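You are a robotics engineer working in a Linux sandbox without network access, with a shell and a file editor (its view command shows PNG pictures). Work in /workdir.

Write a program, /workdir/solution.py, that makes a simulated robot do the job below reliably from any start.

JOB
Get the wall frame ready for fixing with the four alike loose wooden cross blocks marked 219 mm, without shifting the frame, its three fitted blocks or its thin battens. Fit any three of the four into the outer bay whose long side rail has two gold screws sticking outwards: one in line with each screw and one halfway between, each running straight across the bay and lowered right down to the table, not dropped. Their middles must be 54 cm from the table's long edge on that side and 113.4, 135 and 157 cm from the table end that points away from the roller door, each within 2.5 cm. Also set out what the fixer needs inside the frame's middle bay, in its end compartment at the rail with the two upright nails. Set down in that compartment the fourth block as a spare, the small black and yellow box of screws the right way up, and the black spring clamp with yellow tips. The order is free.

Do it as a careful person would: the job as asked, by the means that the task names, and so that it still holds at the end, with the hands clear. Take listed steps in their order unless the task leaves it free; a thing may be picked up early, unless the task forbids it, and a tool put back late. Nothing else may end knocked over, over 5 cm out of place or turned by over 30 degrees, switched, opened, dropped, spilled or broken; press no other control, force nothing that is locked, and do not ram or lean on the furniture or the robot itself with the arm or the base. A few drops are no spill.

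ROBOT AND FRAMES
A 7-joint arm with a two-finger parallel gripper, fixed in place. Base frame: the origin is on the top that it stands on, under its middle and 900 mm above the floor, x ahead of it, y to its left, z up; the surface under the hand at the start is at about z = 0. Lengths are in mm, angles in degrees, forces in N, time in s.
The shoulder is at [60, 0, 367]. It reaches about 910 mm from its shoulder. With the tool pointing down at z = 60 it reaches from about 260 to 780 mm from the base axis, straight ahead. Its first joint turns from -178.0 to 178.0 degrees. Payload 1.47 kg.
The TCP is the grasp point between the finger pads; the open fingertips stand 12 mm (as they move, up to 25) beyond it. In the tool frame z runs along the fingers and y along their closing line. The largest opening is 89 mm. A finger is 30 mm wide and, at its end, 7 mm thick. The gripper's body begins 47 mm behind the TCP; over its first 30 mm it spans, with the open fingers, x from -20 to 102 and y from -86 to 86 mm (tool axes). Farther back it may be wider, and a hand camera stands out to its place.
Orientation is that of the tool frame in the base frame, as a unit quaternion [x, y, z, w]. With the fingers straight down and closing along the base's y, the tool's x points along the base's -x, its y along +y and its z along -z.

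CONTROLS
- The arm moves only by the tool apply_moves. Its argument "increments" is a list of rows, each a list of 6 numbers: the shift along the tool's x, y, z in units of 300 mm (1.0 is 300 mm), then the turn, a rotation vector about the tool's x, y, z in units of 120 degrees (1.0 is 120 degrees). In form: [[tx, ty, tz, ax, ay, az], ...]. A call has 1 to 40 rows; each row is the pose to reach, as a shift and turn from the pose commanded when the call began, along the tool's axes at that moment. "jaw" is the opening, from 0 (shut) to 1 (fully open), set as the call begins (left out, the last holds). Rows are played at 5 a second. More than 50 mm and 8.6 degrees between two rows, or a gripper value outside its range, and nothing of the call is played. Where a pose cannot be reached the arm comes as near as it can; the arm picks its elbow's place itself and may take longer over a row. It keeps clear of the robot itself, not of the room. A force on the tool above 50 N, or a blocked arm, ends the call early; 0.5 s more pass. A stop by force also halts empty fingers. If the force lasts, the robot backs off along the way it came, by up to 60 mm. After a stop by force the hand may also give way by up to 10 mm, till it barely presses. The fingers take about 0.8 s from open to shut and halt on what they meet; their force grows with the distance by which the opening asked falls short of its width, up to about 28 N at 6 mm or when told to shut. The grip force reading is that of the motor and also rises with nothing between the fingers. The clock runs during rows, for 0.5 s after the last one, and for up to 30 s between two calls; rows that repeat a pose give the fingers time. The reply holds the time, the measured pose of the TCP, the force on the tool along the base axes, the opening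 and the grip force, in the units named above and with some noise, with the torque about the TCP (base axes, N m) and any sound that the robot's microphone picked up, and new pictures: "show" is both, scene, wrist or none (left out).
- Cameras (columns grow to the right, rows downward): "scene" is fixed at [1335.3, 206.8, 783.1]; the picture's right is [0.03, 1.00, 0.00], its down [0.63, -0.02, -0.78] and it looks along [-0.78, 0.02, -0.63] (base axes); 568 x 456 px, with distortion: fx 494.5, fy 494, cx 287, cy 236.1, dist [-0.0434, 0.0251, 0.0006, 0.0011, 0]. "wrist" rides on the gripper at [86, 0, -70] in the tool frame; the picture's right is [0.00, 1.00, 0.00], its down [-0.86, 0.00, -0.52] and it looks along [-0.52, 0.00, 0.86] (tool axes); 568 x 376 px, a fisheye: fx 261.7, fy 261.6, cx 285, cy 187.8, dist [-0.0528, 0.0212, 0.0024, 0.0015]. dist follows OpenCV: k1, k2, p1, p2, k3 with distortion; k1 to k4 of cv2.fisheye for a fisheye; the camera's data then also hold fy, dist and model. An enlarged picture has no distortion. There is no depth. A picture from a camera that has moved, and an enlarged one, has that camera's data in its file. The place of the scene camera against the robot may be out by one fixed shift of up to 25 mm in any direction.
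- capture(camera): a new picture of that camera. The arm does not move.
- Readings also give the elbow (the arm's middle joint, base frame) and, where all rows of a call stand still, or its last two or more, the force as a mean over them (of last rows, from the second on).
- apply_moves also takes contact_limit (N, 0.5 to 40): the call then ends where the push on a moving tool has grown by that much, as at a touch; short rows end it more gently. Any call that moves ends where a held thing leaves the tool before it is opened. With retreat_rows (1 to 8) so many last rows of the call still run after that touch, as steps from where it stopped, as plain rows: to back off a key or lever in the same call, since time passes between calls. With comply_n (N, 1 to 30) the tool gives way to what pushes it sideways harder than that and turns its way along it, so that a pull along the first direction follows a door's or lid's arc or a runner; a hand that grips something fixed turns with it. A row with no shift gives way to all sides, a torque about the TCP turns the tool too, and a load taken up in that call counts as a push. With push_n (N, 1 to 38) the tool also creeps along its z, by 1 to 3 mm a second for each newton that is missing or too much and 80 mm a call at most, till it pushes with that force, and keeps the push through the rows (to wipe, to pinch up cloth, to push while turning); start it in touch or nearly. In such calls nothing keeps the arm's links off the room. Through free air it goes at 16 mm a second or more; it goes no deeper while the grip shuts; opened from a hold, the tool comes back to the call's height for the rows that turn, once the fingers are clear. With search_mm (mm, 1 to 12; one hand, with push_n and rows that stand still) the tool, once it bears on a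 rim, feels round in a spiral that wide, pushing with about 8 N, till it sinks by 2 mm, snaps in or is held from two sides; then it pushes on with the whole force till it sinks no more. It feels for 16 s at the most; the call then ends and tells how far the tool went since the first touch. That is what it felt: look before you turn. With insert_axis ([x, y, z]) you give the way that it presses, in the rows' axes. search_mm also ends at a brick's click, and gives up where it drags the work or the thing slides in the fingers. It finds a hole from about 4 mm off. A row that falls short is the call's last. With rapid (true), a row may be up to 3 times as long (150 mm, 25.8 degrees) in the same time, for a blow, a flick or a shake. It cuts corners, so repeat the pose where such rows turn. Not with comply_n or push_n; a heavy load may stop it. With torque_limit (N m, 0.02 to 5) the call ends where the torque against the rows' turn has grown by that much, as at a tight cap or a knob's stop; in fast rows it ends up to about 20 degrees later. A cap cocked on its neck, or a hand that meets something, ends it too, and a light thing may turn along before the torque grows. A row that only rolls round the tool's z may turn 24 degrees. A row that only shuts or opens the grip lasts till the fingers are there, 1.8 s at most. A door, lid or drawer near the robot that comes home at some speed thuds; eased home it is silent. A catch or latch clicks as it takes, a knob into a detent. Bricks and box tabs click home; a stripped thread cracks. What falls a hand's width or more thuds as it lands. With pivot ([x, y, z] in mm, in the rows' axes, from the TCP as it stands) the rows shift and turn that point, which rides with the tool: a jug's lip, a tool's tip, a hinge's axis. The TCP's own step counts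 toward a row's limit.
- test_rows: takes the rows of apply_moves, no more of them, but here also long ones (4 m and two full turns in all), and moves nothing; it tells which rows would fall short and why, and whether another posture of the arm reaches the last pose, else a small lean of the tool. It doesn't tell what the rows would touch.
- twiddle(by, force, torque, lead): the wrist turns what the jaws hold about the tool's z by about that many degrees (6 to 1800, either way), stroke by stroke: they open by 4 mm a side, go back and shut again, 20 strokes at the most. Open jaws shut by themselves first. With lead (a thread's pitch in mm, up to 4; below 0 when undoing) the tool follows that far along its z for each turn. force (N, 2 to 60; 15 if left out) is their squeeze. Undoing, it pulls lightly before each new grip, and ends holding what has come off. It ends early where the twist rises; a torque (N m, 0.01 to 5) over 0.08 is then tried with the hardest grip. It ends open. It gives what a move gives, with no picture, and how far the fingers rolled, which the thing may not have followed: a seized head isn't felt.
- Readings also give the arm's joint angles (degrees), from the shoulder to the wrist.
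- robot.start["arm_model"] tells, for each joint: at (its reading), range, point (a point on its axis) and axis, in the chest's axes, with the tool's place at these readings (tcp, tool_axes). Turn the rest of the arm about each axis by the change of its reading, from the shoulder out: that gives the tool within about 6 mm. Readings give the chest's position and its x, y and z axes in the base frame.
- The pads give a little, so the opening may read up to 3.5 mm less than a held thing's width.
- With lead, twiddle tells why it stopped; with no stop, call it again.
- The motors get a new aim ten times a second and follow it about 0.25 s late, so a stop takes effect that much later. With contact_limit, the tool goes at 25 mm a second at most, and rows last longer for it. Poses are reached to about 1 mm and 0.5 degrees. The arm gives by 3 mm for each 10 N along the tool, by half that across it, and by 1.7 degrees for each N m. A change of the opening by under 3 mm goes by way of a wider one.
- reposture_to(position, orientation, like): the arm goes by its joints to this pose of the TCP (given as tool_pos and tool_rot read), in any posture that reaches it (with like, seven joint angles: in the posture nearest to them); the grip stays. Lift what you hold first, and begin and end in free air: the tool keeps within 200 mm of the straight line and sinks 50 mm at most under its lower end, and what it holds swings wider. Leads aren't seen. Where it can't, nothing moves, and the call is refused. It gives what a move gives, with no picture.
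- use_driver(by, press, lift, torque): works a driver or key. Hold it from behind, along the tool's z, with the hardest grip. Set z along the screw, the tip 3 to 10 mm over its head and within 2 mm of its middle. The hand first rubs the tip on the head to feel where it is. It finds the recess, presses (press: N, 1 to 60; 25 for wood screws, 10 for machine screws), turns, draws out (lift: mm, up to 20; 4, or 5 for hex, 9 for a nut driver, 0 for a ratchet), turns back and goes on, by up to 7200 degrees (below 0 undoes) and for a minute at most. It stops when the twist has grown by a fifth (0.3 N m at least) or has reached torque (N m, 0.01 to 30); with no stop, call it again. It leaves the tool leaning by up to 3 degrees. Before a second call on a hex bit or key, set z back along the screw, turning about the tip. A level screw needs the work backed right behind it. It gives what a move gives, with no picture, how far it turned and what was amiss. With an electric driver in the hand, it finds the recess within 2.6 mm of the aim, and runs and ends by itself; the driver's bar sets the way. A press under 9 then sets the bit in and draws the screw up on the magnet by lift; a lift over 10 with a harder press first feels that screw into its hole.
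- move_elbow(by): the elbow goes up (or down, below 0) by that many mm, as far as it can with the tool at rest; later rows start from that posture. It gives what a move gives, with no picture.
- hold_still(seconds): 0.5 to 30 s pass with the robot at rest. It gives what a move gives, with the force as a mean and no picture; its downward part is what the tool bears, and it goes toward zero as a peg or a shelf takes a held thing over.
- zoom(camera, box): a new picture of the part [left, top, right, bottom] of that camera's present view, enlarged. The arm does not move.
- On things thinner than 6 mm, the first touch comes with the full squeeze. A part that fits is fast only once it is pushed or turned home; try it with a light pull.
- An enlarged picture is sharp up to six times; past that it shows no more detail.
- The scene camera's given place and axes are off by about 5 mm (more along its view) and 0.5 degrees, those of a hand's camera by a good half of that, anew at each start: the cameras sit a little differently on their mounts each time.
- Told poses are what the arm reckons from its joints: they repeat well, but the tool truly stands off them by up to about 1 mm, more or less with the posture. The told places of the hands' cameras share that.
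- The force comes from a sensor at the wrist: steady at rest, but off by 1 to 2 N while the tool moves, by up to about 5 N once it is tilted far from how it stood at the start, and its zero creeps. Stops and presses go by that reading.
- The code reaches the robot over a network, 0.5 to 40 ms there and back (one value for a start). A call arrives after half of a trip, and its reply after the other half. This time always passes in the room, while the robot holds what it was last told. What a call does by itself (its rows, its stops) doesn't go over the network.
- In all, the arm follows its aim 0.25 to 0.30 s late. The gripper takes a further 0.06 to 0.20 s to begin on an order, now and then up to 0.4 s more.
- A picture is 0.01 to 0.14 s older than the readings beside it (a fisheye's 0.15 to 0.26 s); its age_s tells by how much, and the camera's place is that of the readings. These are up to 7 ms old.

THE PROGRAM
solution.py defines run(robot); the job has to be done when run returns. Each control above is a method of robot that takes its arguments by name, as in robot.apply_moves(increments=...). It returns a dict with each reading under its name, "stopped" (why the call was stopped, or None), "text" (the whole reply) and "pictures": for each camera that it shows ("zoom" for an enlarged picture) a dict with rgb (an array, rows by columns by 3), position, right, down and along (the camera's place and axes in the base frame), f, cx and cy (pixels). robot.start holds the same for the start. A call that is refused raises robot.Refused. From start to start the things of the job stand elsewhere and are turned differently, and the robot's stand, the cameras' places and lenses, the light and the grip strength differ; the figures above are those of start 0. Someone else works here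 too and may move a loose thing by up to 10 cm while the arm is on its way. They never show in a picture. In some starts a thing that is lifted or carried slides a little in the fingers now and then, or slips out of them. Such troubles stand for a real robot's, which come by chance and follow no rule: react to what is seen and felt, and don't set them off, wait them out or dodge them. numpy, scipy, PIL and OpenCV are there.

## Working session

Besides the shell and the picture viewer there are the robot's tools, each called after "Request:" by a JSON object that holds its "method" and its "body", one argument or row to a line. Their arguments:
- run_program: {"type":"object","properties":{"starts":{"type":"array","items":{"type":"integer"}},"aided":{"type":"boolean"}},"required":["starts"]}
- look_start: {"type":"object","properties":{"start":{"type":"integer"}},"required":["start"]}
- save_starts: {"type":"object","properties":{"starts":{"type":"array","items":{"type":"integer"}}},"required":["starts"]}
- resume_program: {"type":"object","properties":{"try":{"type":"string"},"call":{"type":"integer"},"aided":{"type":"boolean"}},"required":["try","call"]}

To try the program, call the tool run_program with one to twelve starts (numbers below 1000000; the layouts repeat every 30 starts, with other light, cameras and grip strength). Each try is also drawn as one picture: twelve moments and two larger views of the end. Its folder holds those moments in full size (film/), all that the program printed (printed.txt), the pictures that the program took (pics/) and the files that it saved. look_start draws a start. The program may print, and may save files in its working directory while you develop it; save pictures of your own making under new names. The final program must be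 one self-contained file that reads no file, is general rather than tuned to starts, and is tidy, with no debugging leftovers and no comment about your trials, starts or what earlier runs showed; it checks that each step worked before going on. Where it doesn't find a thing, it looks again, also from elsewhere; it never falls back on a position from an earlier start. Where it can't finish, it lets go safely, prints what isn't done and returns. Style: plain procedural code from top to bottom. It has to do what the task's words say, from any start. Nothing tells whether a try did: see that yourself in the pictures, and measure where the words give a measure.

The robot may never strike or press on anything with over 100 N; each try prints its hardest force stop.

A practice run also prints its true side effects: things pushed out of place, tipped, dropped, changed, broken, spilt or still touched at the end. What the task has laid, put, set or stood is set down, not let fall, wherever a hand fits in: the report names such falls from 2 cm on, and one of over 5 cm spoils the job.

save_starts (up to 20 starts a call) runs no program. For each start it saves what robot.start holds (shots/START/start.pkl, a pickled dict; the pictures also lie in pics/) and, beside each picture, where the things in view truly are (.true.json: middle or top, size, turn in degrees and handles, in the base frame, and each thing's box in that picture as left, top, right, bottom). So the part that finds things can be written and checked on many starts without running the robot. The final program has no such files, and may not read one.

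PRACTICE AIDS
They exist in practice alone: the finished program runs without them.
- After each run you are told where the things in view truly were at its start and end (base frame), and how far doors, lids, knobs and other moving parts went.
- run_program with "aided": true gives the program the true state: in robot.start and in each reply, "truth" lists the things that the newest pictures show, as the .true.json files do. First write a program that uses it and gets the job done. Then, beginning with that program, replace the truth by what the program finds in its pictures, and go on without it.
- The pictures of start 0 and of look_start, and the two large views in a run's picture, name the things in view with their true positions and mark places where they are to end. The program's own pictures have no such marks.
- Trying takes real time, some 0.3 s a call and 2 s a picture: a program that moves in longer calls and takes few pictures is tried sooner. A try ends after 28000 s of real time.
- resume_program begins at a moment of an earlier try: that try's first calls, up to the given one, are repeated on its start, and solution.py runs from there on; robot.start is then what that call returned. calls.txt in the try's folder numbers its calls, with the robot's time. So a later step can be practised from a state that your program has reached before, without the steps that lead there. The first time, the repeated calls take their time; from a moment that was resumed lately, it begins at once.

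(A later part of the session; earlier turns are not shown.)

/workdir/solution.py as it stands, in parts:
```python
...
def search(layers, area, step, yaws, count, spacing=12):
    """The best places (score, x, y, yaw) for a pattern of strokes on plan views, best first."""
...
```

Request:
{"method": "run_program", "body": {
  "starts": [1,2,3,4,5,6],
  "aided": true
}}

```text
start 1: the program ran to its end; ended at 415 s after 249 calls; force stops 0; side effects: none; picture: runs/010_start1/film.png
truly, at the start (base frame, mm): 219 mm wooden cross block middle [721.0, 100.0, 22.0], turned 0.0 degrees; far pencil-marked block position top [426.0, 670.0, 0.0], turned 0.0 degrees; 219 mm wooden cross block middle [553.0, -45.0, 22.0], turned 0.0 degrees; middle pencil-marked block position top [426.0, 450.0, 0.0], turned 0.0 degrees; 219 mm wooden cross block middle [639.0, -79.0, 22.0], turned 0.0 degrees; near pencil-marked block position top [426.0, 230.0, 0.0], turned 0.0 degrees; 219 mm wooden cross block middle [682.0, -187.0, 22.0], turned 144.0 degrees; middle frame bay top [665.0, 360.0, 0.0], turned 0.0 degrees; box of short wood screws middle [396.0, -258.0, 26.0], turned -50.0 degrees; spring clamp middle [375.0, -56.0, 12.0], turned -66.0 degrees; misplaced screw middle [410.0, 185.0, 64.0], turned 90.0 degrees; near started screw middle [282.0, 230.0, 26.0], slid to 4.0 (shut 0.0, open 47.0); right case latch middle [135.0, 326.0, 79.0], turned to 0.0 degrees (shut 0.0, open 80.0); wood screw middle [254.0, 17.0, 7.0], turned 101.0 degrees; wood screw middle [216.0, 23.0, 7.0], turned -56.0 degrees; wood screw middle [254.0, -32.0, 7.0], turned -70.0 degrees
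truly, at the end (base frame, mm): 219 mm wooden cross block middle [426.0, 668.0, 22.0], turned 180.0 degrees; far pencil-marked block position top [426.0, 670.0, 0.0], turned 0.0 degrees; 219 mm wooden cross block middle [426.0, 449.0, 22.0], turned 0.0 degrees; middle pencil-marked block position top [426.0, 450.0, 0.0], turned 0.0 degrees; 219 mm wooden cross block middle [426.0, 233.0, 22.0], turned 0.0 degrees; near pencil-marked block position top [426.0, 230.0, 0.0], turned 0.0 degrees; 219 mm wooden cross block middle [600.0, 340.0, 22.0], turned 90.0 degrees; middle frame bay top [665.0, 360.0, 0.0], turned 0.0 degrees; box of short wood screws middle [681.0, 419.0, 26.0], turned 0.0 degrees; spring clamp middle [713.0, 282.0, 12.0], turned -90.0 degrees; far started screw middle [282.0, 670.0, 26.0], slid to 4.0 (shut 0.0, open 47.0); 217 mm wooden cross block middle [665.0, 552.0, 22.0], turned 0.0 degrees; tool case lid middle [37.0, 448.0, 111.0], turned to -0.0 degrees (shut 0.0, open 115.0); thin wooden batten middle [426.0, 783.0, 6.0], turned 11.0 degrees; misplaced screw middle [410.0, 185.0, 64.0], turned 90.0 degrees; near started screw middle [282.0, 230.0, 26.0], slid to 4.0 (shut 0.0, open 47.0)
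truly, parts that move: near started screw slides from 0 (shut) to 47 (open) mm: 4 at the start, 4 to 4 on the way, 4 at the end; right case latch turns from 0 (shut) to 80 (open) degrees: 0 at the start, 0 to 0 on the way, 0 at the end; left proud nail slides from 0 (shut) to 22 (open) mm: 0 at the start, 0 to 0 on the way, 0 at the end; right proud nail slides from 0 (shut) to 22 (open) mm: 0 at the start, 0 to 0 on the way, -0 at the end; far started screw slides from 0 (shut) to 47 (open) mm: 4 at the start, 4 to 4 on the way, 4 at the end; tool case lid turns from 0 (shut) to 115 (open) degrees: -0 at the start, -0 to -0 on the way, -0 at the end; left case latch turns from 0 (shut) to 80 (open) degrees: 0 at the start, 0 to 0 on the way, 0 at the end; clamp pad slides from 0 (shut) to 60 (open) mm: 0 at the start, 0 to 0 on the way, 0 at the end
The job is done.

start 2: the program ran to its end; ended at 414 s after 250 calls; force stops 0; side effects: none; picture: runs/010_start2/film.png
truly, at the start (base frame, mm): 219 mm wooden cross block middle [633.0, 109.0, 22.0], turned 0.0 degrees; far pencil-marked block position top [426.0, 720.0, 0.0], turned 0.0 degrees; 219 mm wooden cross block middle [599.0, 54.0, 22.0], turned 0.0 degrees; middle pencil-marked block position top [426.0, 500.0, 0.0], turned 0.0 degrees; 219 mm wooden cross block middle [695.0, -18.0, 22.0], turned 0.0 degrees; near pencil-marked block position top [426.0, 280.0, 0.0], turned 0.0 degrees; 219 mm wooden cross block middle [621.0, -98.0, 22.0], turned 21.0 degrees; middle frame bay top [665.0, 410.0, 0.0], turned 0.0 degrees; box of short wood screws middle [438.0, -209.0, 26.0], turned 87.0 degrees; spring clamp middle [344.0, 20.0, 12.0], turned 80.0 degrees; left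 proud nail middle [546.0, 220.0, 105.0], slid to 0.0 (shut 0.0, open 22.0); misplaced screw middle [410.0, 235.0, 64.0], turned 90.0 degrees; wood screw middle [254.0, 18.0, 7.0], turned -70.0 degrees; wood screw middle [254.0, 67.0, 7.0], turned 101.0 degrees; wood screw middle [218.0, 39.0, 7.0], turned 135.0 degrees; wood screw middle [218.0, 18.0, 7.0], turned -56.0 degrees
truly, at the end (base frame, mm): 219 mm wooden cross block middle [426.0, 716.0, 22.0], turned 0.0 degrees; far pencil-marked block position top [426.0, 720.0, 0.0], turned 0.0 degrees; 219 mm wooden cross block middle [427.0, 497.0, 22.0], turned 0.0 degrees; middle pencil-marked block position top [426.0, 500.0, 0.0], turned 0.0 degrees; 219 mm wooden cross block middle [427.0, 282.0, 22.0], turned 0.0 degrees; near pencil-marked block position top [426.0, 280.0, 0.0], turned 0.0 degrees; 219 mm wooden cross block middle [600.0, 370.0, 22.0], turned 90.0 degrees; middle frame bay top [665.0, 410.0, 0.0], turned 0.0 degrees; box of short wood screws middle [682.0, 468.0, 26.0], turned -165.0 degrees; spring clamp middle [669.0, 328.0, 12.0], turned 91.0 degrees; far started screw middle [282.0, 720.0, 26.0], slid to 4.0 (shut 0.0, open 47.0); misplaced screw middle [410.0, 234.0, 64.0], turned 90.0 degrees; near started screw middle [282.0, 280.0, 26.0], slid to 4.0 (shut 0.0, open 47.0); tool case lid middle [37.0, 498.0, 111.0], turned to -0.0 degrees (shut 0.0, open 115.0); 217 mm wooden cross block middle [665.0, 602.0, 22.0], turned 0.0 degrees; thin wooden batten middle [426.0, 833.0, 6.0], turned 11.0 degrees
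truly, parts that move: left proud nail slides from 0 (shut) to 22 (open) mm: 0 at the start, 0 to 0 on the way, 0 at the end; right proud nail slides from 0 (shut) to 22 (open) mm: 0 at the start, 0 to 0 on the way, 0 at the end; right case latch turns from 0 (shut) to 80 (open) degrees: 0 at the start, 0 to 0 on the way, 0 at the end; tool case lid turns from 0 (shut) to 115 (open) degrees: -0 at the start, -0 to -0 on the way, -0 at the end; far started screw slides from 0 (shut) to 47 (open) mm: 4 at the start, 4 to 4 on the way, 4 at the end; left case latch turns from 0 (shut) to 80 (open) degrees: 0 at the start, 0 to 0 on the way, 0 at the end; near started screw slides from 0 (shut) to 47 (open) mm: 4 at the start, 4 to 4 on the way, 4 at the end; clamp pad slides from 0 (shut) to 60 (open) mm: 0 at the start, 0 to 0 on the way, 0 at the end
The job is done.

start 3: the program ran to its end; ended at 390 s after 246 calls; force stops 0; side effects: none; picture: runs/010_start3/film.png
truly, at the start (base frame, mm): 219 mm wooden cross block middle [679.0, 37.0, 22.0], turned 0.0 degrees; far pencil-marked block position top [426.0, 620.0, 0.0], turned 0.0 degrees; 219 mm wooden cross block middle [539.0, -74.0, 22.0], turned 0.0 degrees; middle pencil-marked block position top [426.0, 400.0, 0.0], turned 0.0 degrees; 219 mm wooden cross block middle [596.0, -175.0, 22.0], turned 0.0 degrees; near pencil-marked block position top [426.0, 180.0, 0.0], turned 0.0 degrees; 219 mm wooden cross block middle [571.0, -228.0, 22.0], turned 170.0 degrees; middle frame bay top [665.0, 310.0, 0.0], turned 0.0 degrees; box of short wood screws middle [420.0, -310.0, 26.0], turned 0.0 degrees; spring clamp middle [357.0, -119.0, 12.0], turned 79.0 degrees; right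 case latch middle [135.0, 276.0, 79.0], turned to 0.0 degrees (shut 0.0, open 80.0); tool case lid middle [37.0, 398.0, 111.0], turned to -0.0 degrees (shut 0.0, open 115.0); near started screw middle [282.0, 180.0, 26.0], slid to 4.0 (shut 0.0, open 47.0); tool case middle [36.0, 390.0, 36.0], turned -9.0 degrees; tool case handle middle [20.0, 286.0, 23.0], turned to -0.0 degrees (shut 0.0, open 95.0)
truly, at the end (base frame, mm): 219 mm wooden cross block middle [427.0, 617.0, 22.0], turned 0.0 degrees; far pencil-marked block position top [426.0, 620.0, 0.0], turned 0.0 degrees; 219 mm wooden cross block middle [426.0, 397.0, 22.0], turned 0.0 degrees; middle pencil-marked block position top [426.0, 400.0, 0.0], turned 0.0 degrees; 219 mm wooden cross block middle [427.0, 183.0, 22.0], turned 180.0 degrees; near pencil-marked block position top [426.0, 180.0, 0.0], turned 0.0 degrees; 219 mm wooden cross block middle [601.0, 288.0, 22.0], turned 90.0 degrees; box of short wood screws middle [681.0, 369.0, 26.0], turned 0.0 degrees; spring clamp middle [713.0, 232.0, 12.0], turned -90.0 degrees; thin wooden batten middle [426.0, 733.0, 6.0], turned 11.0 degrees; thin wooden batten middle [425.0, 757.0, 6.0], turned 12.0 degrees; 217 mm wooden cross block middle [665.0, 502.0, 22.0], turned 0.0 degrees; right case latch middle [135.0, 276.0, 79.0], turned to 0.0 degrees (shut 0.0, open 80.0); tool case lid middle [37.0, 398.0, 111.0], turned to -0.0 degrees (shut 0.0, open 115.0); thin wooden batten middle [665.0, 591.0, 6.0], turned -10.0 degrees; wall frame middle [667.0, 734.0, 45.0], turned 0.0 degrees
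truly, parts that move: right case latch turns from 0 (shut) to 80 (open) degrees: 0 at the start, 0 to 0 on the way, 0 at the end; tool case lid turns from 0 (shut) to 115 (open) degrees: -0 at the start, -0 to -0 on the way, -0 at the end; near started screw slides from 0 (shut) to 47 (open) mm: 4 at the start, 4 to 4 on the way, 4 at the end; tool case handle turns from 0 (shut) to 95 (open) degrees: -0 at the start, -0 to -0 on the way, -0 at the end; left proud nail slides from 0 (shut) to 22 (open) mm: 0 at the start, 0 to 0 on the way, -0 at the end; right proud nail slides from 0 (shut) to 22 (open) mm: 0 at the start, 0 to 0 on the way, 0 at the end; left case latch turns from 0 (shut) to 80 (open) degrees: 0 at the start, 0 to 0 on the way, 0 at the end; far started screw slides from 0 (shut) to 47 (open) mm: 4 at the start, 4 to 4 on the way, 4 at the end
The job is done.

start 4: the program ran to its end; ended at 410 s after 249 calls; force stops 0; side effects: none; picture: runs/010_start4/film.png
truly, at the start (base frame, mm): 219 mm wooden cross block middle [744.0, 44.0, 22.0], turned 0.0 degrees; far pencil-marked block position top [426.0, 670.0, 0.0], turned 0.0 degrees; 219 mm wooden cross block middle [610.0, -26.0, 22.0], turned 0.0 degrees; middle pencil-marked block position top [426.0, 450.0, 0.0], turned 0.0 degrees; 219 mm wooden cross block middle [469.0, -147.0, 22.0], turned 0.0 degrees; near pencil-marked block position top [426.0, 230.0, 0.0], turned 0.0 degrees; 219 mm wooden cross block middle [669.0, -168.0, 22.0], turned 62.0 degrees; middle frame bay top [665.0, 360.0, 0.0], turned 0.0 degrees; box of short wood screws middle [405.0, -249.0, 26.0], turned 131.0 degrees; spring clamp middle [387.0, -20.0, 12.0], turned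 -33.0 degrees; right case latch middle [135.0, 326.0, 79.0], turned to 0.0 degrees (shut 0.0, open 80.0); near started screw middle [282.0, 230.0, 26.0], slid to 4.0 (shut 0.0, open 47.0); misplaced screw middle [410.0, 185.0, 64.0], turned 90.0 degrees; tool case lid middle [37.0, 448.0, 111.0], turned to -0.0 degrees (shut 0.0, open 115.0); wood screw middle [216.0, 23.0, 7.0], turned -56.0 degrees; wood screw middle [254.0, 17.0, 7.0], turned 101.0 degrees
truly, at the end (base frame, mm): 219 mm wooden cross block middle [427.0, 667.0, 22.0], turned 0.0 degrees; far pencil-marked block position top [426.0, 670.0, 0.0], turned 0.0 degrees; 219 mm wooden cross block middle [426.0, 448.0, 22.0], turned 0.0 degrees; middle pencil-marked block position top [426.0, 450.0, 0.0], turned 0.0 degrees; 219 mm wooden cross block middle [427.0, 233.0, 22.0], turned 1.0 degrees; near pencil-marked block position top [426.0, 230.0, 0.0], turned 0.0 degrees; 219 mm wooden cross block middle [600.0, 340.0, 22.0], turned 90.0 degrees; middle frame bay top [665.0, 360.0, 0.0], turned 0.0 degrees; box of short wood screws middle [682.0, 419.0, 26.0], turned -180.0 degrees; spring clamp middle [669.0, 280.0, 12.0], turned 91.0 degrees; far started screw middle [282.0, 670.0, 26.0], slid to 4.0 (shut 0.0, open 47.0); right case latch middle [135.0, 326.0, 79.0], turned to 0.0 degrees (shut 0.0, open 80.0); 217 mm wooden cross block middle [665.0, 552.0, 22.0], turned 0.0 degrees; tool case lid middle [37.0, 448.0, 111.0], turned to -0.0 degrees (shut 0.0, open 115.0); thin wooden batten middle [426.0, 783.0, 6.0], turned 11.0 degrees; misplaced screw middle [410.0, 185.0, 64.0], turned 90.0 degrees
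truly, parts that move: right case latch turns from 0 (shut) to 80 (open) degrees: 0 at the start, 0 to 0 on the way, 0 at the end; near started screw slides from 0 (shut) to 47 (open) mm: 4 at the start, 4 to 4 on the way, 4 at the end; tool case lid turns from 0 (shut) to 115 (open) degrees: -0 at the start, -0 to -0 on the way, -0 at the end; left proud nail slides from 0 (shut) to 22 (open) mm: 0 at the start, 0 to 0 on the way, -0 at the end; right proud nail slides from 0 (shut) to 22 (open) mm: 0 at the start, 0 to 0 on the way, 0 at the end; far started screw slides from 0 (shut) to 47 (open) mm: 4 at the start, 4 to 4 on the way, 4 at the end; left case latch turns from 0 (shut) to 80 (open) degrees: 0 at the start, 0 to 0 on the way, 0 at the end; clamp pad slides from 0 (shut) to 60 (open) mm: 0 at the start, 0 to 0 on the way, 0 at the end
The job is done.

start 5: the program ran to its end; ended at 383 s after 240 calls; force stops 0; side effects: none; picture: runs/010_start5/film.png
truly, at the start (base frame, mm): 219 mm wooden cross block middle [686.0, 17.0, 22.0], turned 0.0 degrees; far pencil-marked block position top [426.0, 620.0, 0.0], turned 0.0 degrees; 219 mm wooden cross block middle [587.0, -48.0, 22.0], turned 0.0 degrees; middle pencil-marked block position top [426.0, 400.0, 0.0], turned 0.0 degrees; 219 mm wooden cross block middle [741.0, -158.0, 22.0], turned 0.0 degrees; near pencil-marked block position top [426.0, 180.0, 0.0], turned 0.0 degrees; 219 mm wooden cross block middle [606.0, -236.0, 22.0], turned -174.0 degrees; middle frame bay top [665.0, 310.0, 0.0], turned 0.0 degrees; box of short wood screws middle [420.0, -310.0, 26.0], turned 0.0 degrees; spring clamp middle [384.0, -121.0, 12.0], turned 21.0 degrees;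 wood screw middle [254.0, -82.0, 7.0], turned -70.0 degrees; sanding block middle [215.0, -370.0, 15.0], turned 85.0 degrees; wood screw middle [218.0, -82.0, 7.0], turned -56.0 degrees; wood screw middle [204.0, -91.0, 7.0], turned 114.0 degrees; wood screw middle [254.0, -33.0, 7.0], turned 101.0 degrees; wood screw middle [218.0, -61.0, 7.0], turned 135.0 degrees
truly, at the end (base frame, mm): 219 mm wooden cross block middle [427.0, 619.0, 22.0], turned 0.0 degrees; far pencil-marked block position top [426.0, 620.0, 0.0], turned 0.0 degrees; 219 mm wooden cross block middle [427.0, 399.0, 22.0], turned 0.0 degrees; middle pencil-marked block position top [426.0, 400.0, 0.0], turned 0.0 degrees; 219 mm wooden cross block middle [426.0, 184.0, 22.0], turned 180.0 degrees; near pencil-marked block position top [426.0, 180.0, 0.0], turned 0.0 degrees; 219 mm wooden cross block middle [601.0, 289.0, 22.0], turned 90.0 degrees; middle frame bay top [665.0, 310.0, 0.0], turned 0.0 degrees; box of short wood screws middle [681.0, 369.0, 26.0], turned 0.0 degrees; spring clamp middle [668.0, 229.0, 12.0], turned 90.0 degrees; thin wooden batten middle [426.0, 733.0, 6.0], turned 11.0 degrees; thin wooden batten middle [426.0, 757.0, 6.0], turned 12.0 degrees; 217 mm wooden cross block middle [665.0, 502.0, 22.0], turned 0.0 degrees; right case latch middle [135.0, 276.0, 79.0], turned to 0.0 degrees (shut 0.0, open 80.0); tool case lid middle [37.0, 398.0, 111.0], turned to -0.0 degrees (shut 0.0, open 115.0); thin wooden batten middle [665.0, 591.0, 6.0], turned -10.0 degrees
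truly, parts that move: right proud nail slides from 0 (shut) to 22 (open) mm: 0 at the start, 0 to 0 on the way, -0 at the end; left proud nail slides from 0 (shut) to 22 (open) mm: 0 at the start, 0 to 0 on the way, 0 at the end; right case latch turns from 0 (shut) to 80 (open) degrees: 0 at the start, 0 to 0 on the way, 0 at the end; tool case lid turns from 0 (shut) to 115 (open) degrees: -0 at the start, -0 to -0 on the way, -0 at the end; tool case handle turns from 0 (shut) to 95 (open) degrees: -0 at the start, -0 to -0 on the way, -0 at the end; left case latch turns from 0 (shut) to 80 (open) degrees: 0 at the start, 0 to 0 on the way, 0 at the end; far started screw slides from 0 (shut) to 47 (open) mm: 4 at the start, 4 to 4 on the way, 4 at the end; near started screw slides from 0 (shut) to 47 (open) mm: 4 at the start, 4 to 4 on the way, 4 at the end
The job is done.

start 6: the program ran to its end; ended at 394 s after 240 calls; force stops 0; side effects: none; picture: runs/010_start6/film.png
truly, at the start (base frame, mm): 219 mm wooden cross block middle [709.0, 80.0, 22.0], turned 0.0 degrees; far pencil-marked block position top [426.0, 620.0, 0.0], turned 0.0 degrees; 219 mm wooden cross block middle [629.0, -109.0, 22.0], turned 0.0 degrees; middle pencil-marked block position top [426.0, 400.0, 0.0], turned 0.0 degrees; 219 mm wooden cross block middle [620.0, -180.0, 22.0], turned 0.0 degrees; near pencil-marked block position top [426.0, 180.0, 0.0], turned 0.0 degrees; 219 mm wooden cross block middle [661.0, -285.0, 22.0], turned -42.0 degrees; middle frame bay top [665.0, 310.0, 0.0], turned 0.0 degrees; box of short wood screws middle [420.0, -310.0, 26.0], turned 0.0 degrees; spring clamp middle [395.0, -162.0, 12.0], turned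 -70.0 degrees; misplaced screw middle [410.0, 135.0, 64.0], turned 90.0 degrees; near started screw middle [282.0, 180.0, 26.0], slid to 4.0 (shut 0.0, open 47.0); right case latch middle [135.0, 276.0, 79.0], turned to 0.0 degrees (shut 0.0, open 80.0); wood screw middle [254.0, -33.0, 7.0], turned 101.0 degrees; wood screw middle [216.0, -27.0, 7.0], turned -56.0 degrees
truly, at the end (base frame, mm): 219 mm wooden cross block middle [427.0, 620.0, 22.0], turned 0.0 degrees; far pencil-marked block position top [426.0, 620.0, 0.0], turned 0.0 degrees; 219 mm wooden cross block middle [426.0, 401.0, 22.0], turned 1.0 degrees; middle pencil-marked block position top [426.0, 400.0, 0.0], turned 0.0 degrees; 219 mm wooden cross block middle [427.0, 185.0, 22.0], turned 0.0 degrees; near pencil-marked block position top [426.0, 180.0, 0.0], turned 0.0 degrees; 219 mm wooden cross block middle [600.0, 290.0, 22.0], turned 90.0 degrees; middle frame bay top [665.0, 310.0, 0.0], turned 0.0 degrees; box of short wood screws middle [681.0, 371.0, 26.0], turned 0.0 degrees; spring clamp middle [668.0, 230.0, 12.0], turned 90.0 degrees; thin wooden batten middle [426.0, 733.0, 6.0], turned 11.0 degrees; thin wooden batten middle [426.0, 757.0, 6.0], turned 12.0 degrees; 217 mm wooden cross block middle [665.0, 502.0, 22.0], turned 0.0 degrees; right case latch middle [135.0, 276.0, 79.0], turned to 0.0 degrees (shut 0.0, open 80.0); tool case lid middle [37.0, 398.0, 111.0], turned to -0.0 degrees (shut 0.0, open 115.0); thin wooden batten middle [665.0, 591.0, 6.0], turned -10.0 degrees
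truly, parts that move: near started screw slides from 0 (shut) to 47 (open) mm: 4 at the start, 4 to 4 on the way, 4 at the end; right case latch turns from 0 (shut) to 80 (open) degrees: 0 at the start, 0 to 0 on the way, 0 at the end; left proud nail slides from 0 (shut) to 22 (open) mm: 0 at the start, 0 to 0 on the way, 0 at the end; right proud nail slides from 0 (shut) to 22 (open) mm: 0 at the start, 0 to 0 on the way, 0 at the end; tool case lid turns from 0 (shut) to 115 (open) degrees: -0 at the start, -0 to -0 on the way, -0 at the end; tool case handle turns from 0 (shut) to 95 (open) degrees: -0 at the start, -0 to -0 on the way, -0 at the end; left case latch turns from 0 (shut) to 80 (open) degrees: 0 at the start, 0 to 0 on the way, 0 at the end; far started screw slides from 0 (shut) to 47 (open) mm: 4 at the start, 4 to 4 on the way, 4 at the end
The job is done.
```

```bash
cd /workdir && mkdir -p keep && cp -r src keep/src_010
for s in 1 2 3 4 5 6; do stat -c '%y' runs/010_start$s/solution.py runs/010_start$s/printed.txt | cut -c12-19 | tr '\n' ' '; echo; done
for s in 1 2 3 4 5 6; do echo "== $s"; python3 - <<EOF
import re
L=open('/workdir/runs/010_start$s/debug.txt').read().splitlines()
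o=''
for l in L:
    if l.startswith('STEP bring'): o+='\n'+re.sub(r' q.* cpu \d+','',l[11:].split('->')[0])
    elif l.startswith('  shot'):
        m=re.search(r'in tool (\[.*?\]) tilt (\d+)',l); o+=' '+(re.sub(r'\s+',' ',m[1])+'t'+m[2] if m else '-')
    elif 'None' in l or 'failed' in l: o+='\n   !'+l[:110]
sw=[abs(float(l.split()[3])) for l in L if l.startswith('swing')]
print(o.strip(), '\n max swing force %.1f'%max(sw))
EOF
done
```

```text
14:23:27 14:33:10 
14:23:28 14:33:04 
14:23:54 14:32:35 
14:23:28 14:32:55 
14:23:54 14:32:48 
14:23:28 14:32:53 
== 1
block(681.3 -186.0 22.0|143.9) (0, 30, 26, 180) 35   [-1.4 0.4 18.8]t0 [-2.2 -0.1 18.5]t0 [-1.6 -0.2 19. ]t0
block(720.2 100.8 22.0|0.1) (0, 30, 0, 0) 43 rolled  [ 0.7 0.4 15.8]t18 [ 0.9 0. 15.7]t18 [ 0.5 -0. 16.1]t1
block(638.0 -77.9 22.0|-0.2) (45, 30, 0, 0) 35   [-43.6 0.6 17.1]t0 [-43.4 0.1 16.7]t0 [-44.1 0.4 17.4]t0
box(395.5 -259.0 26.0|129.2) (0, 38, 26, 180) 88   [-2.9 0.3 9.8]t0 [-3.1 0.3 9.4]t0 [-2.9 -0.3 9.7]t0
clamp(353.0 -66.0 12.0|-67.0) (18, 21, 0, 180) 77   [20. 22.2 12.6]t1 [20.1 21.3 13.3]t1 [20.6 22.2 12.9]t2
block(552.2 -44.5 22.0|-0.0) (0, 30, 0, 0) 35   [ 0. -0.5 17.5]t0 [ 0.3 0.5 16.9]t0 [ 0.6 -0. 17.7]t0 
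 max swing force 2.2
== 2
block(620.1 -98.4 22.0|21.6) (0, 30, 26, 0) 35   [-3.1 0.7 18.4]t0 [-2.7 0.7 18.2]t0 [-1.5 0.6 18.9]t0
block(598.1 52.5 22.0|0.0) (0, 30, 0, 0) 35   [ 0.8 0.4 17.7]t0 [ 0.5 -0.2 17.5]t0 [ 0.4 0.2 17.2]t0
block(631.9 107.8 22.0|-0.0) (0, 30, 0, 0) 35   [ 0.8 0.4 17.5]t0 [ 1. 0.5 17.5]t0 [ 1. -0.1 16.9]t0
box(437.8 -208.7 26.0|87.2) (0, 38, 26, 180) 88   [-2.6 0. 9.6]t0 [-3.1 -0.4 9.9]t0 [-3. 0.4 9.4]t0
clamp(363.0 17.0 12.0|79.0) (18, 21, 18, 0) 77   [-17.6 -21.4 12.3]t1 [-17.6 -21.3 12. ]t2 [-18. -21.5 11.3]t2
block(694.1 -18.6 22.0|-0.1) (0, 30, 0, 0) 35   [ 1.9 0.8 17.1]t0 [ 1.9 0.6 16.9]t0 [ 1.1 1. 17. ]t0 
 max swing force 2.2
== 3
block(538.5 -75.1 22.0|-0.1) (0, 30, 10, 0) 35   [-0. 0. 17.1]t0 [-0.5 -0.8 16.8]t0 [ 0.1 -0.4 17.2]t0
block(595.7 -176.1 22.0|-0.0) (0, 30, 0, 0) 35   [ 1. -0.7 17.4]t0 [ 0.6 0.1 17.9]t0 [ 1.3 -0.4 17.2]t0
block(569.7 -228.9 22.0|169.8) (0, 30, 0, 180) 35   [ 1.4 -0. 16.9]t0 [ 1.2 -0.2 16.6]t0 [ 0.8 -0.7 17.3]t0
box(420.1 -311.0 26.0|0.2) (0, 38, 18, 0) 88   [-2. -0.4 8. ]t0 [-2.4 0.1 8.1]t0 [-2.1 -0.4 8.1]t0
clamp(377.0 -120.0 12.0|81.0) (18, 21, 0, 180) 77  
   !  again clamp(378.0 -120.0 12.0|79.0) q0.84 -> None
clamp(440.6 -166.6 12.0|124.0) (18, 21, 0, 180) 77   [21.7 21.3 13.3]t1 [21.6 22. 12.6]t1 [22.3 22.2 13.1]t1
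block(678.5 36.0 22.0|-0.0) (0, 30, 0, 0) 40 rolled  [-0.1 -0.5 17.8]t10 [-0.1 -0.3 17.8]t10 [ 0.4 0.3 17.2]t0 
 max swing force 0.3
== 4
block(609.7 -26.0 22.0|-0.0) (0, 30, 26, 0) 35   [-1.9 -0.5 18.2]t0 [-2.1 -0.8 17.5]t0 [-2.7 -0.6 17.4]t0
block(468.3 -146.8 22.0|-0.1) (0, 30, 0, 0) 35   [ 0.8 -0.3 17. ]t0 [ 0.7 0.1 17.2]t0 [ 0.9 -0.5 17. ]t0
block(667.7 -168.2 22.0|61.7) (0, 30, 0, 0) 35   [ 0.9 -0.2 16.9]t0 [ 1.3 -0.1 16.9]t0 [ 0.3 -0.6 17.1]t0
box(401.2 -251.3 26.0|138.8) (0, 38, 26, 180) 88   [-2.2 -0.4 9.5]t0 [-2.6 -0.5 9.1]t0 [-2.3 -0.7 9.3]t0
clamp(375.0 -39.0 12.0|-34.0) (18, 21, 10, 0) 77   [-17.4 -22.2 13.2]t1 [-17.3 -22.6 13.1]t1 [-16.5 -22.1 12.7]t1
block(743.7 43.1 22.0|-0.0) (-15, 30, 0, 0) 35   [15.7 -1.3 17. ]t0 [15.9 -1.1 17.2]t0 [16.4 -0. 17.1]t0 
 max swing force 1.5
== 5
block(587.6 -48.8 22.0|-0.0) (0, 30, 18, 0) 35   [-3. -0.1 17.9]t0 [-3. 0.1 18.3]t0 [-2.4 -0.3 18.3]t0
block(686.1 16.4 22.0|-0.0) (0, 30, 0, 0) 35   [-0.8 0.2 16.8]t0 [-0.8 -0.2 17.3]t0 [-0.8 0. 16.5]t0
block(605.7 -237.2 22.0|5.9) (0, 30, 0, 0) 35   [-0.2 -1. 17.1]t0 [-0.2 -0.2 17.1]t0 [-0.7 -0.1 17. ]t1
box(420.2 -312.3 26.0|-0.0) (0, 38, 18, 0) 88   [-2.9 -0.5 8.2]t0 [-2.7 0. 8.6]t0 [-2.5 -0.5 8.8]t0
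clamp(396.0 -143.0 12.0|24.0) (18, 21, 0, 0) 77   [-17.5 -22.6 14. ]t1 [-17.5 -22.9 14.5]t1 [-17.7 -22.2 14.2]t1
block(741.3 -159.2 22.0|-0.1) (0, 30, 10, 0) 35   [-1.3 -0.5 18. ]t0 [-1.5 -0.5 17.7]t0 [-1.1 -1. 17.7]t0 
 max swing force 2.4
== 6
block(629.3 -107.9 22.0|0.1) (0, 30, 18, 0) 35   [-2. 0.4 17.3]t0 [-2.1 0.1 17.3]t0 [-1.9 0.4 17.8]t0
block(661.5 -284.8 22.0|137.6) (0, 30, 10, 180) 35   [-1.1 1.2 17.6]t0 [-1.4 0.9 17.7]t0 [-1.3 1.1 17.4]t0
block(619.7 -178.9 22.0|0.1) (0, 30, 0, 0) 35   [ 1. 0.3 17.6]t0 [ 1.2 0.7 18.1]t0 [ 1. 0.1 17.9]t0
box(420.5 -311.3 26.0|0.6) (0, 38, 18, 0) 88   [-2.9 0.2 8.1]t0 [-3.6 -0.6 8.3]t0 [-3.2 0.6 8.3]t0
clamp(374.0 -167.0 12.0|-71.0) (18, 21, 0, 0) 77   [-18. -20.9 13.9]t1 [-18.7 -21.9 14. ]t1 [-19. -22.6 13.4]t1
block(708.9 81.4 22.0|0.1) (0, 17, 0, 0) 34 rolled  [ 0.5 -0.4 31.4]t26 [-0.3 0.3 31. ]t26 [ 0.2 -0.2 31.5]t1 
 max swing force 1.6
```

```bash
cd /workdir && ls && wc -l src/* && cat build.sh && cat src/a_head.py src/b_cam.py
```

```text
an3.py
an4.py
an5.py
an6.py
build.sh
dat.py
devlib.py
ex1.py
ex2.py
ex3.py
ex4.py
keep
kin0.py
mm.py
mont.py
pics
reach.py
rp.py
runs
shots
solution.py
src
start0
t_box.py
t_box2.py
t_cal.py
t_find.py
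t_p2.py
t_plan.py
t_r1.py
t_r2.py
tab.py
tab.txt
tab2.py
v
vis0.py
  151 src/a_head.py
  144 src/b_cam.py
  231 src/c_find.py
  115 src/d_arm.py
  169 src/e_plan.py
  343 src/f_job.py
   33 src/z_dbg.py
 1186 total
#!/bin/bash
# dev build (with debug hooks): ./build.sh ; final build: ./build.sh final
cd /workdir
if [ "$1" = final ]; then cat src/[a-f]_*.py | grep -v '^ *DEBUG(' > solution.py
else cat src/[a-f]_*.py src/z_dbg.py $1 > solution.py; fi
python3 -c "import ast;ast.parse(open('solution.py').read())" && wc -l solution.py
"""Fit three cross blocks into a wall frame and set out a spare block, screws and a clamp.

Everything is found with the hand camera. Lengths are in mm, angles in degrees and forces in N.
A pose is a 4 x 4 matrix; a solid is a box (x0, x1, y0, y1, z0, z1) in its owner's axes.
"""
import functools
import itertools

import cv2
import numpy as np
from scipy.optimize import least_squares
from scipy.spatial.transform import Rotation

# The frame's axes start in the inner corner of the screwed side rail and the nailed end rail:
# x runs across the bays and y along them.
BAY = 221.0
RAIL_TOP = 89.0
STUD_TOP = 54.0
RAILS = [(-19, 0, -19, 1100, 0, RAIL_TOP), (0, 703, -19, 0, 0, RAIL_TOP),
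         (703, 722, -19, 1100, 0, RAIL_TOP)]
STUDS = [(221, 240, 0, 1100, 16, STUD_TOP), (459, 478, 0, 1100, 16, STUD_TOP)]
FITTINGS = [(241, 458, 363, 382, 0, 44), (479, 702, 376, 395, 0, 44),    # fitted blocks
            (0, 221, 560, 700, 0, 12),                                   # battens
            (226, 235, -14, -5, 0, 112), (464, 473, -14, -5, 0, 112),    # upright nails
            (91, 98, 0, 31, 60, 68)]                                     # stray screw point
COMPARTMENT = (240, 459, 0, 363)
SCREW_HEIGHT = 26.0
SLOTS_FROM_TABLE_END = np.array([1134.0, 1350.0, 1570.0])

UPRIGHT, FLAT = (219.0, 19.0, 44.0), (219.0, 44.0, 19.0)
BOX, CLAMP = (112.0, 72.0, 52.0), (154.0, 94.0, 24.0)
BOX_FOOT, BOX_RIM = (107.0, 67.0), (93.0, 55.0)
CLAMP_LEVERS = [((-35, 27), (5, 19)), ((5, 19), (45, 18)), ((45, 18), (62, 11))]
CLAMP_SOLIDS = [(-77, -15, -47, 47, -12, 12), (-15, 77, -29, 29, -12, 12)]
CLAMP_TIPS = [((-72, 41), (-36, 36)), ((61, 3), (73, 3))]

# The part of the table that is searched, and the camera places (x, y, z, yaw, pitch) that cover it.
TABLE = (200, 1000, -520, 860)
SURVEY = [(600, -200, 400, -25, 25), (500, -100, 380, 40, 10), (620, 50, 400, -30, 25),
          (480, 220, 400, 70, 15), (560, 430, 400, 20, 25), (400, 580, 400, 75, 15)]
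SECOND_SURVEY = [(450, -280, 380, -60, 15), (700, -120, 380, 15, 31), (640, 150, 380, 10, 31),
                 (440, 20, 360, -40, 0), (430, 560, 380, 60, 20), (650, 330, 380, 50, 28)]

COUNTS = {"block": 4, "box": 1, "clamp": 1}
SURE = {"block": 0.85, "box": 0.5, "clamp": 0.55}
# For each shape: its width where it is gripped, places along it, depths of the grip, and the fingers' play.
GRIPS = {UPRIGHT: (19, (0, 15, -15, 30, -30, 45, -45), (30, 23, 17), 16),
         FLAT: (44, (0, 20, -20, 40, -40), (16,), 18), BOX: (66, (0,), (38, 28), 22), CLAMP: (53, (18,), (21,), 24)}
SHARES = {"block": (272, 298, 10, 353), "clamp": (322, 449, 10, 180), "box": (307, 449, 190, 353)}

SHOULDER = np.array([60.0, 0.0, 367.0])
TOOL_LENGTH, WRIST_OFFSET, STRETCH = 246.85, 76.0, 648.8
CAMERA_IN_TOOL = np.array([86.0, 0.0, -70.0])
FULL_OPENING, PUSH_OPENING = 88.8, 80.0
PASSING_HEIGHT = 135.0
HOVER, LOW_HOVER = 160.0, 62.0
ROOMY = 15.0
ENTRY_YAW = 33.0
SWING = (20, 16, 13, 10.5, 8, 5, 2.5, 0)
SLOT_TOLERANCE = 12.0
MOST_STEPS = 40


# ---------------------------------------------------------------- geometry

def pose_of(place=(0, 0, 0), yaw=0.0, pitch=0.0, roll=0.0):
    """A pose turned by yaw about z, then by roll about its x, then with its x raised by pitch."""
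    pose = np.eye(4)
    pose[:3, :3] = Rotation.from_euler("ZXY", [yaw, roll, -pitch], degrees=True).as_matrix()
    pose[:3, 3] = place
    return pose


def hand_pose(place, yaw=0.0, pitch=0.0, roll=0.0):
    """The tool pointing down, its camera toward yaw and its fingers leaning that way by pitch."""
    return pose_of(place, yaw, pitch, roll) @ np.diag([1.0, -1.0, -1.0, 1.0])


def inverse(pose):
    return np.linalg.inv(pose)


def carry_points(pose, points):
    return np.asarray(points, float) @ pose[:3, :3].T + pose[:3, 3]


def shifted(pose, by):
    moved = pose.copy()
    moved[:3, 3] += by
    return moved


def raised_by(pose, height):
    return shifted(pose, (0, 0, height))


def yaw_of(pose):
    return np.degrees(np.arctan2(pose[1, 0], pose[0, 0]))


def wrapped(angle, period=360.0):
    return (angle + period / 2) % period - period / 2


def unit(vectors):
    return vectors / np.linalg.norm(vectors, axis=-1, keepdims=True)


def centred(size):
    return tuple(side * length / 2 for length in size for side in (-1, 1))


def corners(solid):
    return np.array(list(itertools.product(solid[0:2], solid[2:4], solid[4:6])), float)


def surface_points(solid, spacing):
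    axes = [np.linspace(low, high, int(np.ceil((high - low) / spacing)) + 1)
            for low, high in zip(solid[0::2], solid[1::2])]
    points = np.stack(np.meshgrid(*axes, indexing="ij"), -1).reshape(-1, 3)
    return points[((points == solid[0::2]) | (points == solid[1::2])).any(1)]


def fingertip_depth(opening):
    """How far the fingertips stand beyond the TCP: the fingers swing on links of 55 mm."""
    return np.sqrt(55.0 ** 2 - (opening / 2 - 8.95) ** 2) - 29.85


def hand_solids(opening):
    """The fingers, their links, the body and the camera as solids in the tool's axes."""
    pad, tip = opening / 2, fingertip_depth(opening)
    swing = np.arcsin((pad - 8.95) / 55) + np.radians(26.2)
    knuckle = np.array([35 + 56.5 * np.sin(swing), -90.75 + 55.7 * np.cos(swing)])
    outline = np.linspace([pad + 18, tip - 46], knuckle, 6)
    finger = [(-16, 16, pad, pad + 7, tip - 38, tip), (-9, 9, pad, pad + 14, tip - 42, tip - 9),
              (-14, 14, pad + 3, pad + 18, -47, tip - 39)]
    finger += [(-8, 8, pad + 5, outer[0], knuckle[1] - 14, (inner[1] + outer[1]) / 2)
               for inner, outer in zip(outline, outline[1:])]
    mirrored = [(x0, x1, -y1, -y0, z0, z1) for x0, x1, y0, y1, z0, z1 in finger]
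    body = [(-23, 29, -52, 52, -80, -47), (-38, 38, -52, 52, -150, -80), (-57, -30, -18, 18, -120, -81),
            (-45, 45, -50, 50, -260, -150), (72, 104, -14, 14, -94, -60)]
    return finger + mirrored + body


@functools.lru_cache(None)
def hand_points(opening):
    solids = hand_solids(opening)
    return np.vstack([surface_points(solid, 8) for solid in solids[:-5]]
                     + [surface_points(solid, 12) for solid in solids[-5:]])


# ---------------------------------------------------------------- pictures

def camera_pose(picture, mount_error):
    """The picture's told camera pose, corrected by a shift and a turn in the camera's axes."""
    told, fix = np.eye(4), np.eye(4)
    axes = np.array([picture["right"], picture["down"], picture["along"]], float).T
    told[:3, :3], told[:3, 3] = Rotation.from_matrix(axes).as_matrix(), picture["position"]
    fix[:3, :3], fix[:3, 3] = Rotation.from_rotvec(mount_error[3:], degrees=True).as_matrix(), mount_error[:3]
    return told @ fix


def fisheye_radius(view, angle):
    k, square = view["dist"], angle * angle
    return angle * (1 + square * (k[0] + square * (k[1] + square * (k[2] + square * k[3]))))


def project(view, points):
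    """Pixels of points given in the base frame."""
    x, y, z = np.moveaxis(carry_points(inverse(view["pose"]), points), -1, 0)
    if view.get("model") == "fisheye":
        radius = np.hypot(x, y) + 1e-9
        scale = fisheye_radius(view, np.minimum(np.arctan2(radius, z), 1.5)) / radius
    else:
        scale = 1 / np.maximum(z, 1e-3)
    return np.stack([view["cx"] + view["f"] * x * scale,
                     view["cy"] + view.get("fy", view["f"]) * y * scale], -1).astype(np.float32)


def sample(image, pixels):
    return cv2.remap(image, pixels[..., 0], pixels[..., 1], cv2.INTER_LINEAR)


def make_view(picture, tool, opening, mount_error):
    """A picture with its true pose, the pixels that the hand leaves free, and its colour layers."""
    view = dict(picture, pose=camera_pose(picture, mount_error), tool=tool)
    rgb = picture["rgb"].astype(np.float32) + 4
    free = np.ones(rgb.shape[:2], np.uint8)
    if view.get("model") == "fisheye":
        rows, columns = np.indices(free.shape)
        free[np.hypot(columns - view["cx"], rows - view["cy"]) > 0.48 * free.shape[1]] = 0
    for solid in hand_solids(opening)[:-4]:
        pixels = project(view, carry_points(tool, surface_points(solid, 15)))
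        cv2.fillConvexPoly(free, cv2.convexHull(np.clip(pixels, -4000, 4000).astype(np.int32)), 0)
    free = cv2.erode(free, np.ones((9, 9), np.uint8), borderValue=0)
    brightness = rgb.mean(2)
    lit = (free > 0) & (brightness >= np.median(brightness[free > 0]))
    red, green, blue = np.moveaxis(rgb / np.median(rgb[lit], axis=0), -1, 0)
    view["free"] = free.astype(np.float32)
    view["light"] = np.log((red + green + blue) / 3)
    view["dark"] = np.clip((0.62 - np.maximum(red, green)) / 0.22, 0, 1)
    view["gold"] = np.log(green / blue)
    view["yellow"] = np.clip((view["gold"] - 0.2) / 0.25, 0, 1) * np.clip((green - 0.4) / 0.25, 0, 1)
    view["grey"] = np.clip((-view["gold"] - 0.08) / 0.1, 0, 1)
    view["painted"] = np.maximum.reduce([view["dark"], view["yellow"], view["grey"]])
    return view


def grid_points(area, step, height):
    x, y = np.meshgrid(np.arange(area[0], area[1], step), np.arange(area[2], area[3], step), indexing="ij")
    return np.stack([x, y, np.full(x.shape, float(height))], -1)


def hidden_by(obstacles, eye, points):
    """Which points lie inside or behind one of the (pose, solid) obstacles, seen from the eye."""
    hidden = np.zeros(points.shape[:-1], bool)
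    for pose, solid in obstacles:
        start = carry_points(inverse(pose), eye)
        ray = (points - eye) @ pose[:3, :3] + 1e-9
        low, high = (solid[0::2] - start) / ray, (solid[1::2] - start) / ray
        enter, leave = np.minimum(low, high).max(-1), np.maximum(low, high).min(-1)
        hidden |= (enter < leave) & (enter < 0.995) & (leave > 0)
    return hidden


def plan_view(views, layer, area, step, height, obstacles=()):
    """One layer of the views, laid out on the level plane at this height and averaged over them."""
    points = grid_points(area, step, height)
    total, count = np.zeros(points.shape[:2], np.float32), np.zeros(points.shape[:2], np.float32)
    for view in views:
        pixels, eye = project(view, points), view["pose"][:3, 3]
        hidden = hidden_by(obstacles, eye, points[::2, ::2]).repeat(2, 0).repeat(2, 1)
        seen = (sample(view["free"], pixels) > 0.99) & ~hidden[:len(points), :points.shape[1]]
        steepness = (eye[2] - height) / np.linalg.norm(points - eye, axis=-1)
        weight = (seen * steepness ** 3).astype(np.float32)
        values = sample(view[layer], pixels)
        if layer == "light":
            seen = seen.astype(np.float32)
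            around = [cv2.GaussianBlur(image, (0, 0), 30 / step) for image in (values * seen, seen)]
            values = np.clip(values - around[0] / (around[1] + 1e-4), -0.25, 0.25)
        total += weight * values
        count += weight
    return total / (count + 0.01)


def match_patches(first, second, usable, reach):
    """Cells where a patch of the first plan is found again in the second, and where it lies there."""
    half, pairs = 14, []
    for a, b in np.argwhere(usable[::22, ::22]) * 22:
        window = second[a - half - reach:a + half + reach + 1, b - half - reach:b + half + reach + 1]
        score = cv2.matchTemplate(window, first[a - half:a + half + 1, b - half:b + half + 1], cv2.TM_CCOEFF_NORMED)
        u, v = np.unravel_index(score.argmax(), score.shape)
        if score[u, v] < 0.75 or min(u, v) == 0 or max(u, v) == 2 * reach:
            continue
        peak = score[u - 1:u + 2, v - 1:v + 2]
        cross = (peak[2, 2] + peak[0, 0] - peak[0, 2] - peak[2, 0]) / 4
        curve = -np.array([[peak[2, 1] + peak[0, 1] - 2 * peak[1, 1], cross],
                           [cross, peak[1, 2] + peak[1, 0] - 2 * peak[1, 1]]])
        if np.linalg.eigvalsh(curve)[0] > 0.02:
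            fine = np.linalg.solve(curve, [(peak[2, 1] - peak[0, 1]) / 2, (peak[1, 2] - peak[1, 0]) / 2])
            pairs.append([[a, b], [a + u - reach + fine[0], b + v - reach + fine[1]]])
    return np.array(pairs, float).reshape(-1, 2, 2)


def find_mount_error(views):
    """How the camera sits on its mount: the error that makes the table's grain agree in all views."""
    step, error = 1.5, np.zeros(6)
    points = grid_points(TABLE, step, 0)
    for reach, tolerance in ((9, 1.5), (3, 0.6)):
        poses = [camera_pose(view, error) for view in views]
        grain, usable, matches = [], [], []
        for view, pose in zip(views, poses):
            pixels = project(dict(view, pose=pose), points)
            light = sample(view["light"], pixels)
            grain.append(cv2.GaussianBlur(light, (0, 0), 0.8) - cv2.GaussianBlur(light, (0, 0), 4))
            usable.append(cv2.erode(sample(view["free"], pixels), np.ones((49, 49)), borderValue=0) > 0.99)
        for i, j in itertools.combinations(range(len(views)), 2):
            places = match_patches(grain[i], grain[j], usable[i] & usable[j], reach) * step + points[0, 0, :2]
            places = np.dstack([places, np.zeros((len(places), 2))])
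            matches.append([(k, carry_points(inverse(poses[k]), places[:, n])) for n, k in enumerate((i, j))])
        if sum(len(match[0][1]) for match in matches) < 60:
            return None

        def mismatch(trial):
            trial_poses = [camera_pose(view, trial) for view in views]

            def on_table(k, rays):
                eye, rays = trial_poses[k][:3, 3], rays @ trial_poses[k][:3, :3].T
                return eye[:2] - rays[:, :2] * eye[2] / rays[:, 2:]
            return np.concatenate([(on_table(*one) - on_table(*other)).ravel() for one, other in matches])

        error = least_squares(mismatch, error, loss="cauchy", f_scale=tolerance, x_scale=[1, 1, 1, .1, .1, .1]).x
    return error
```

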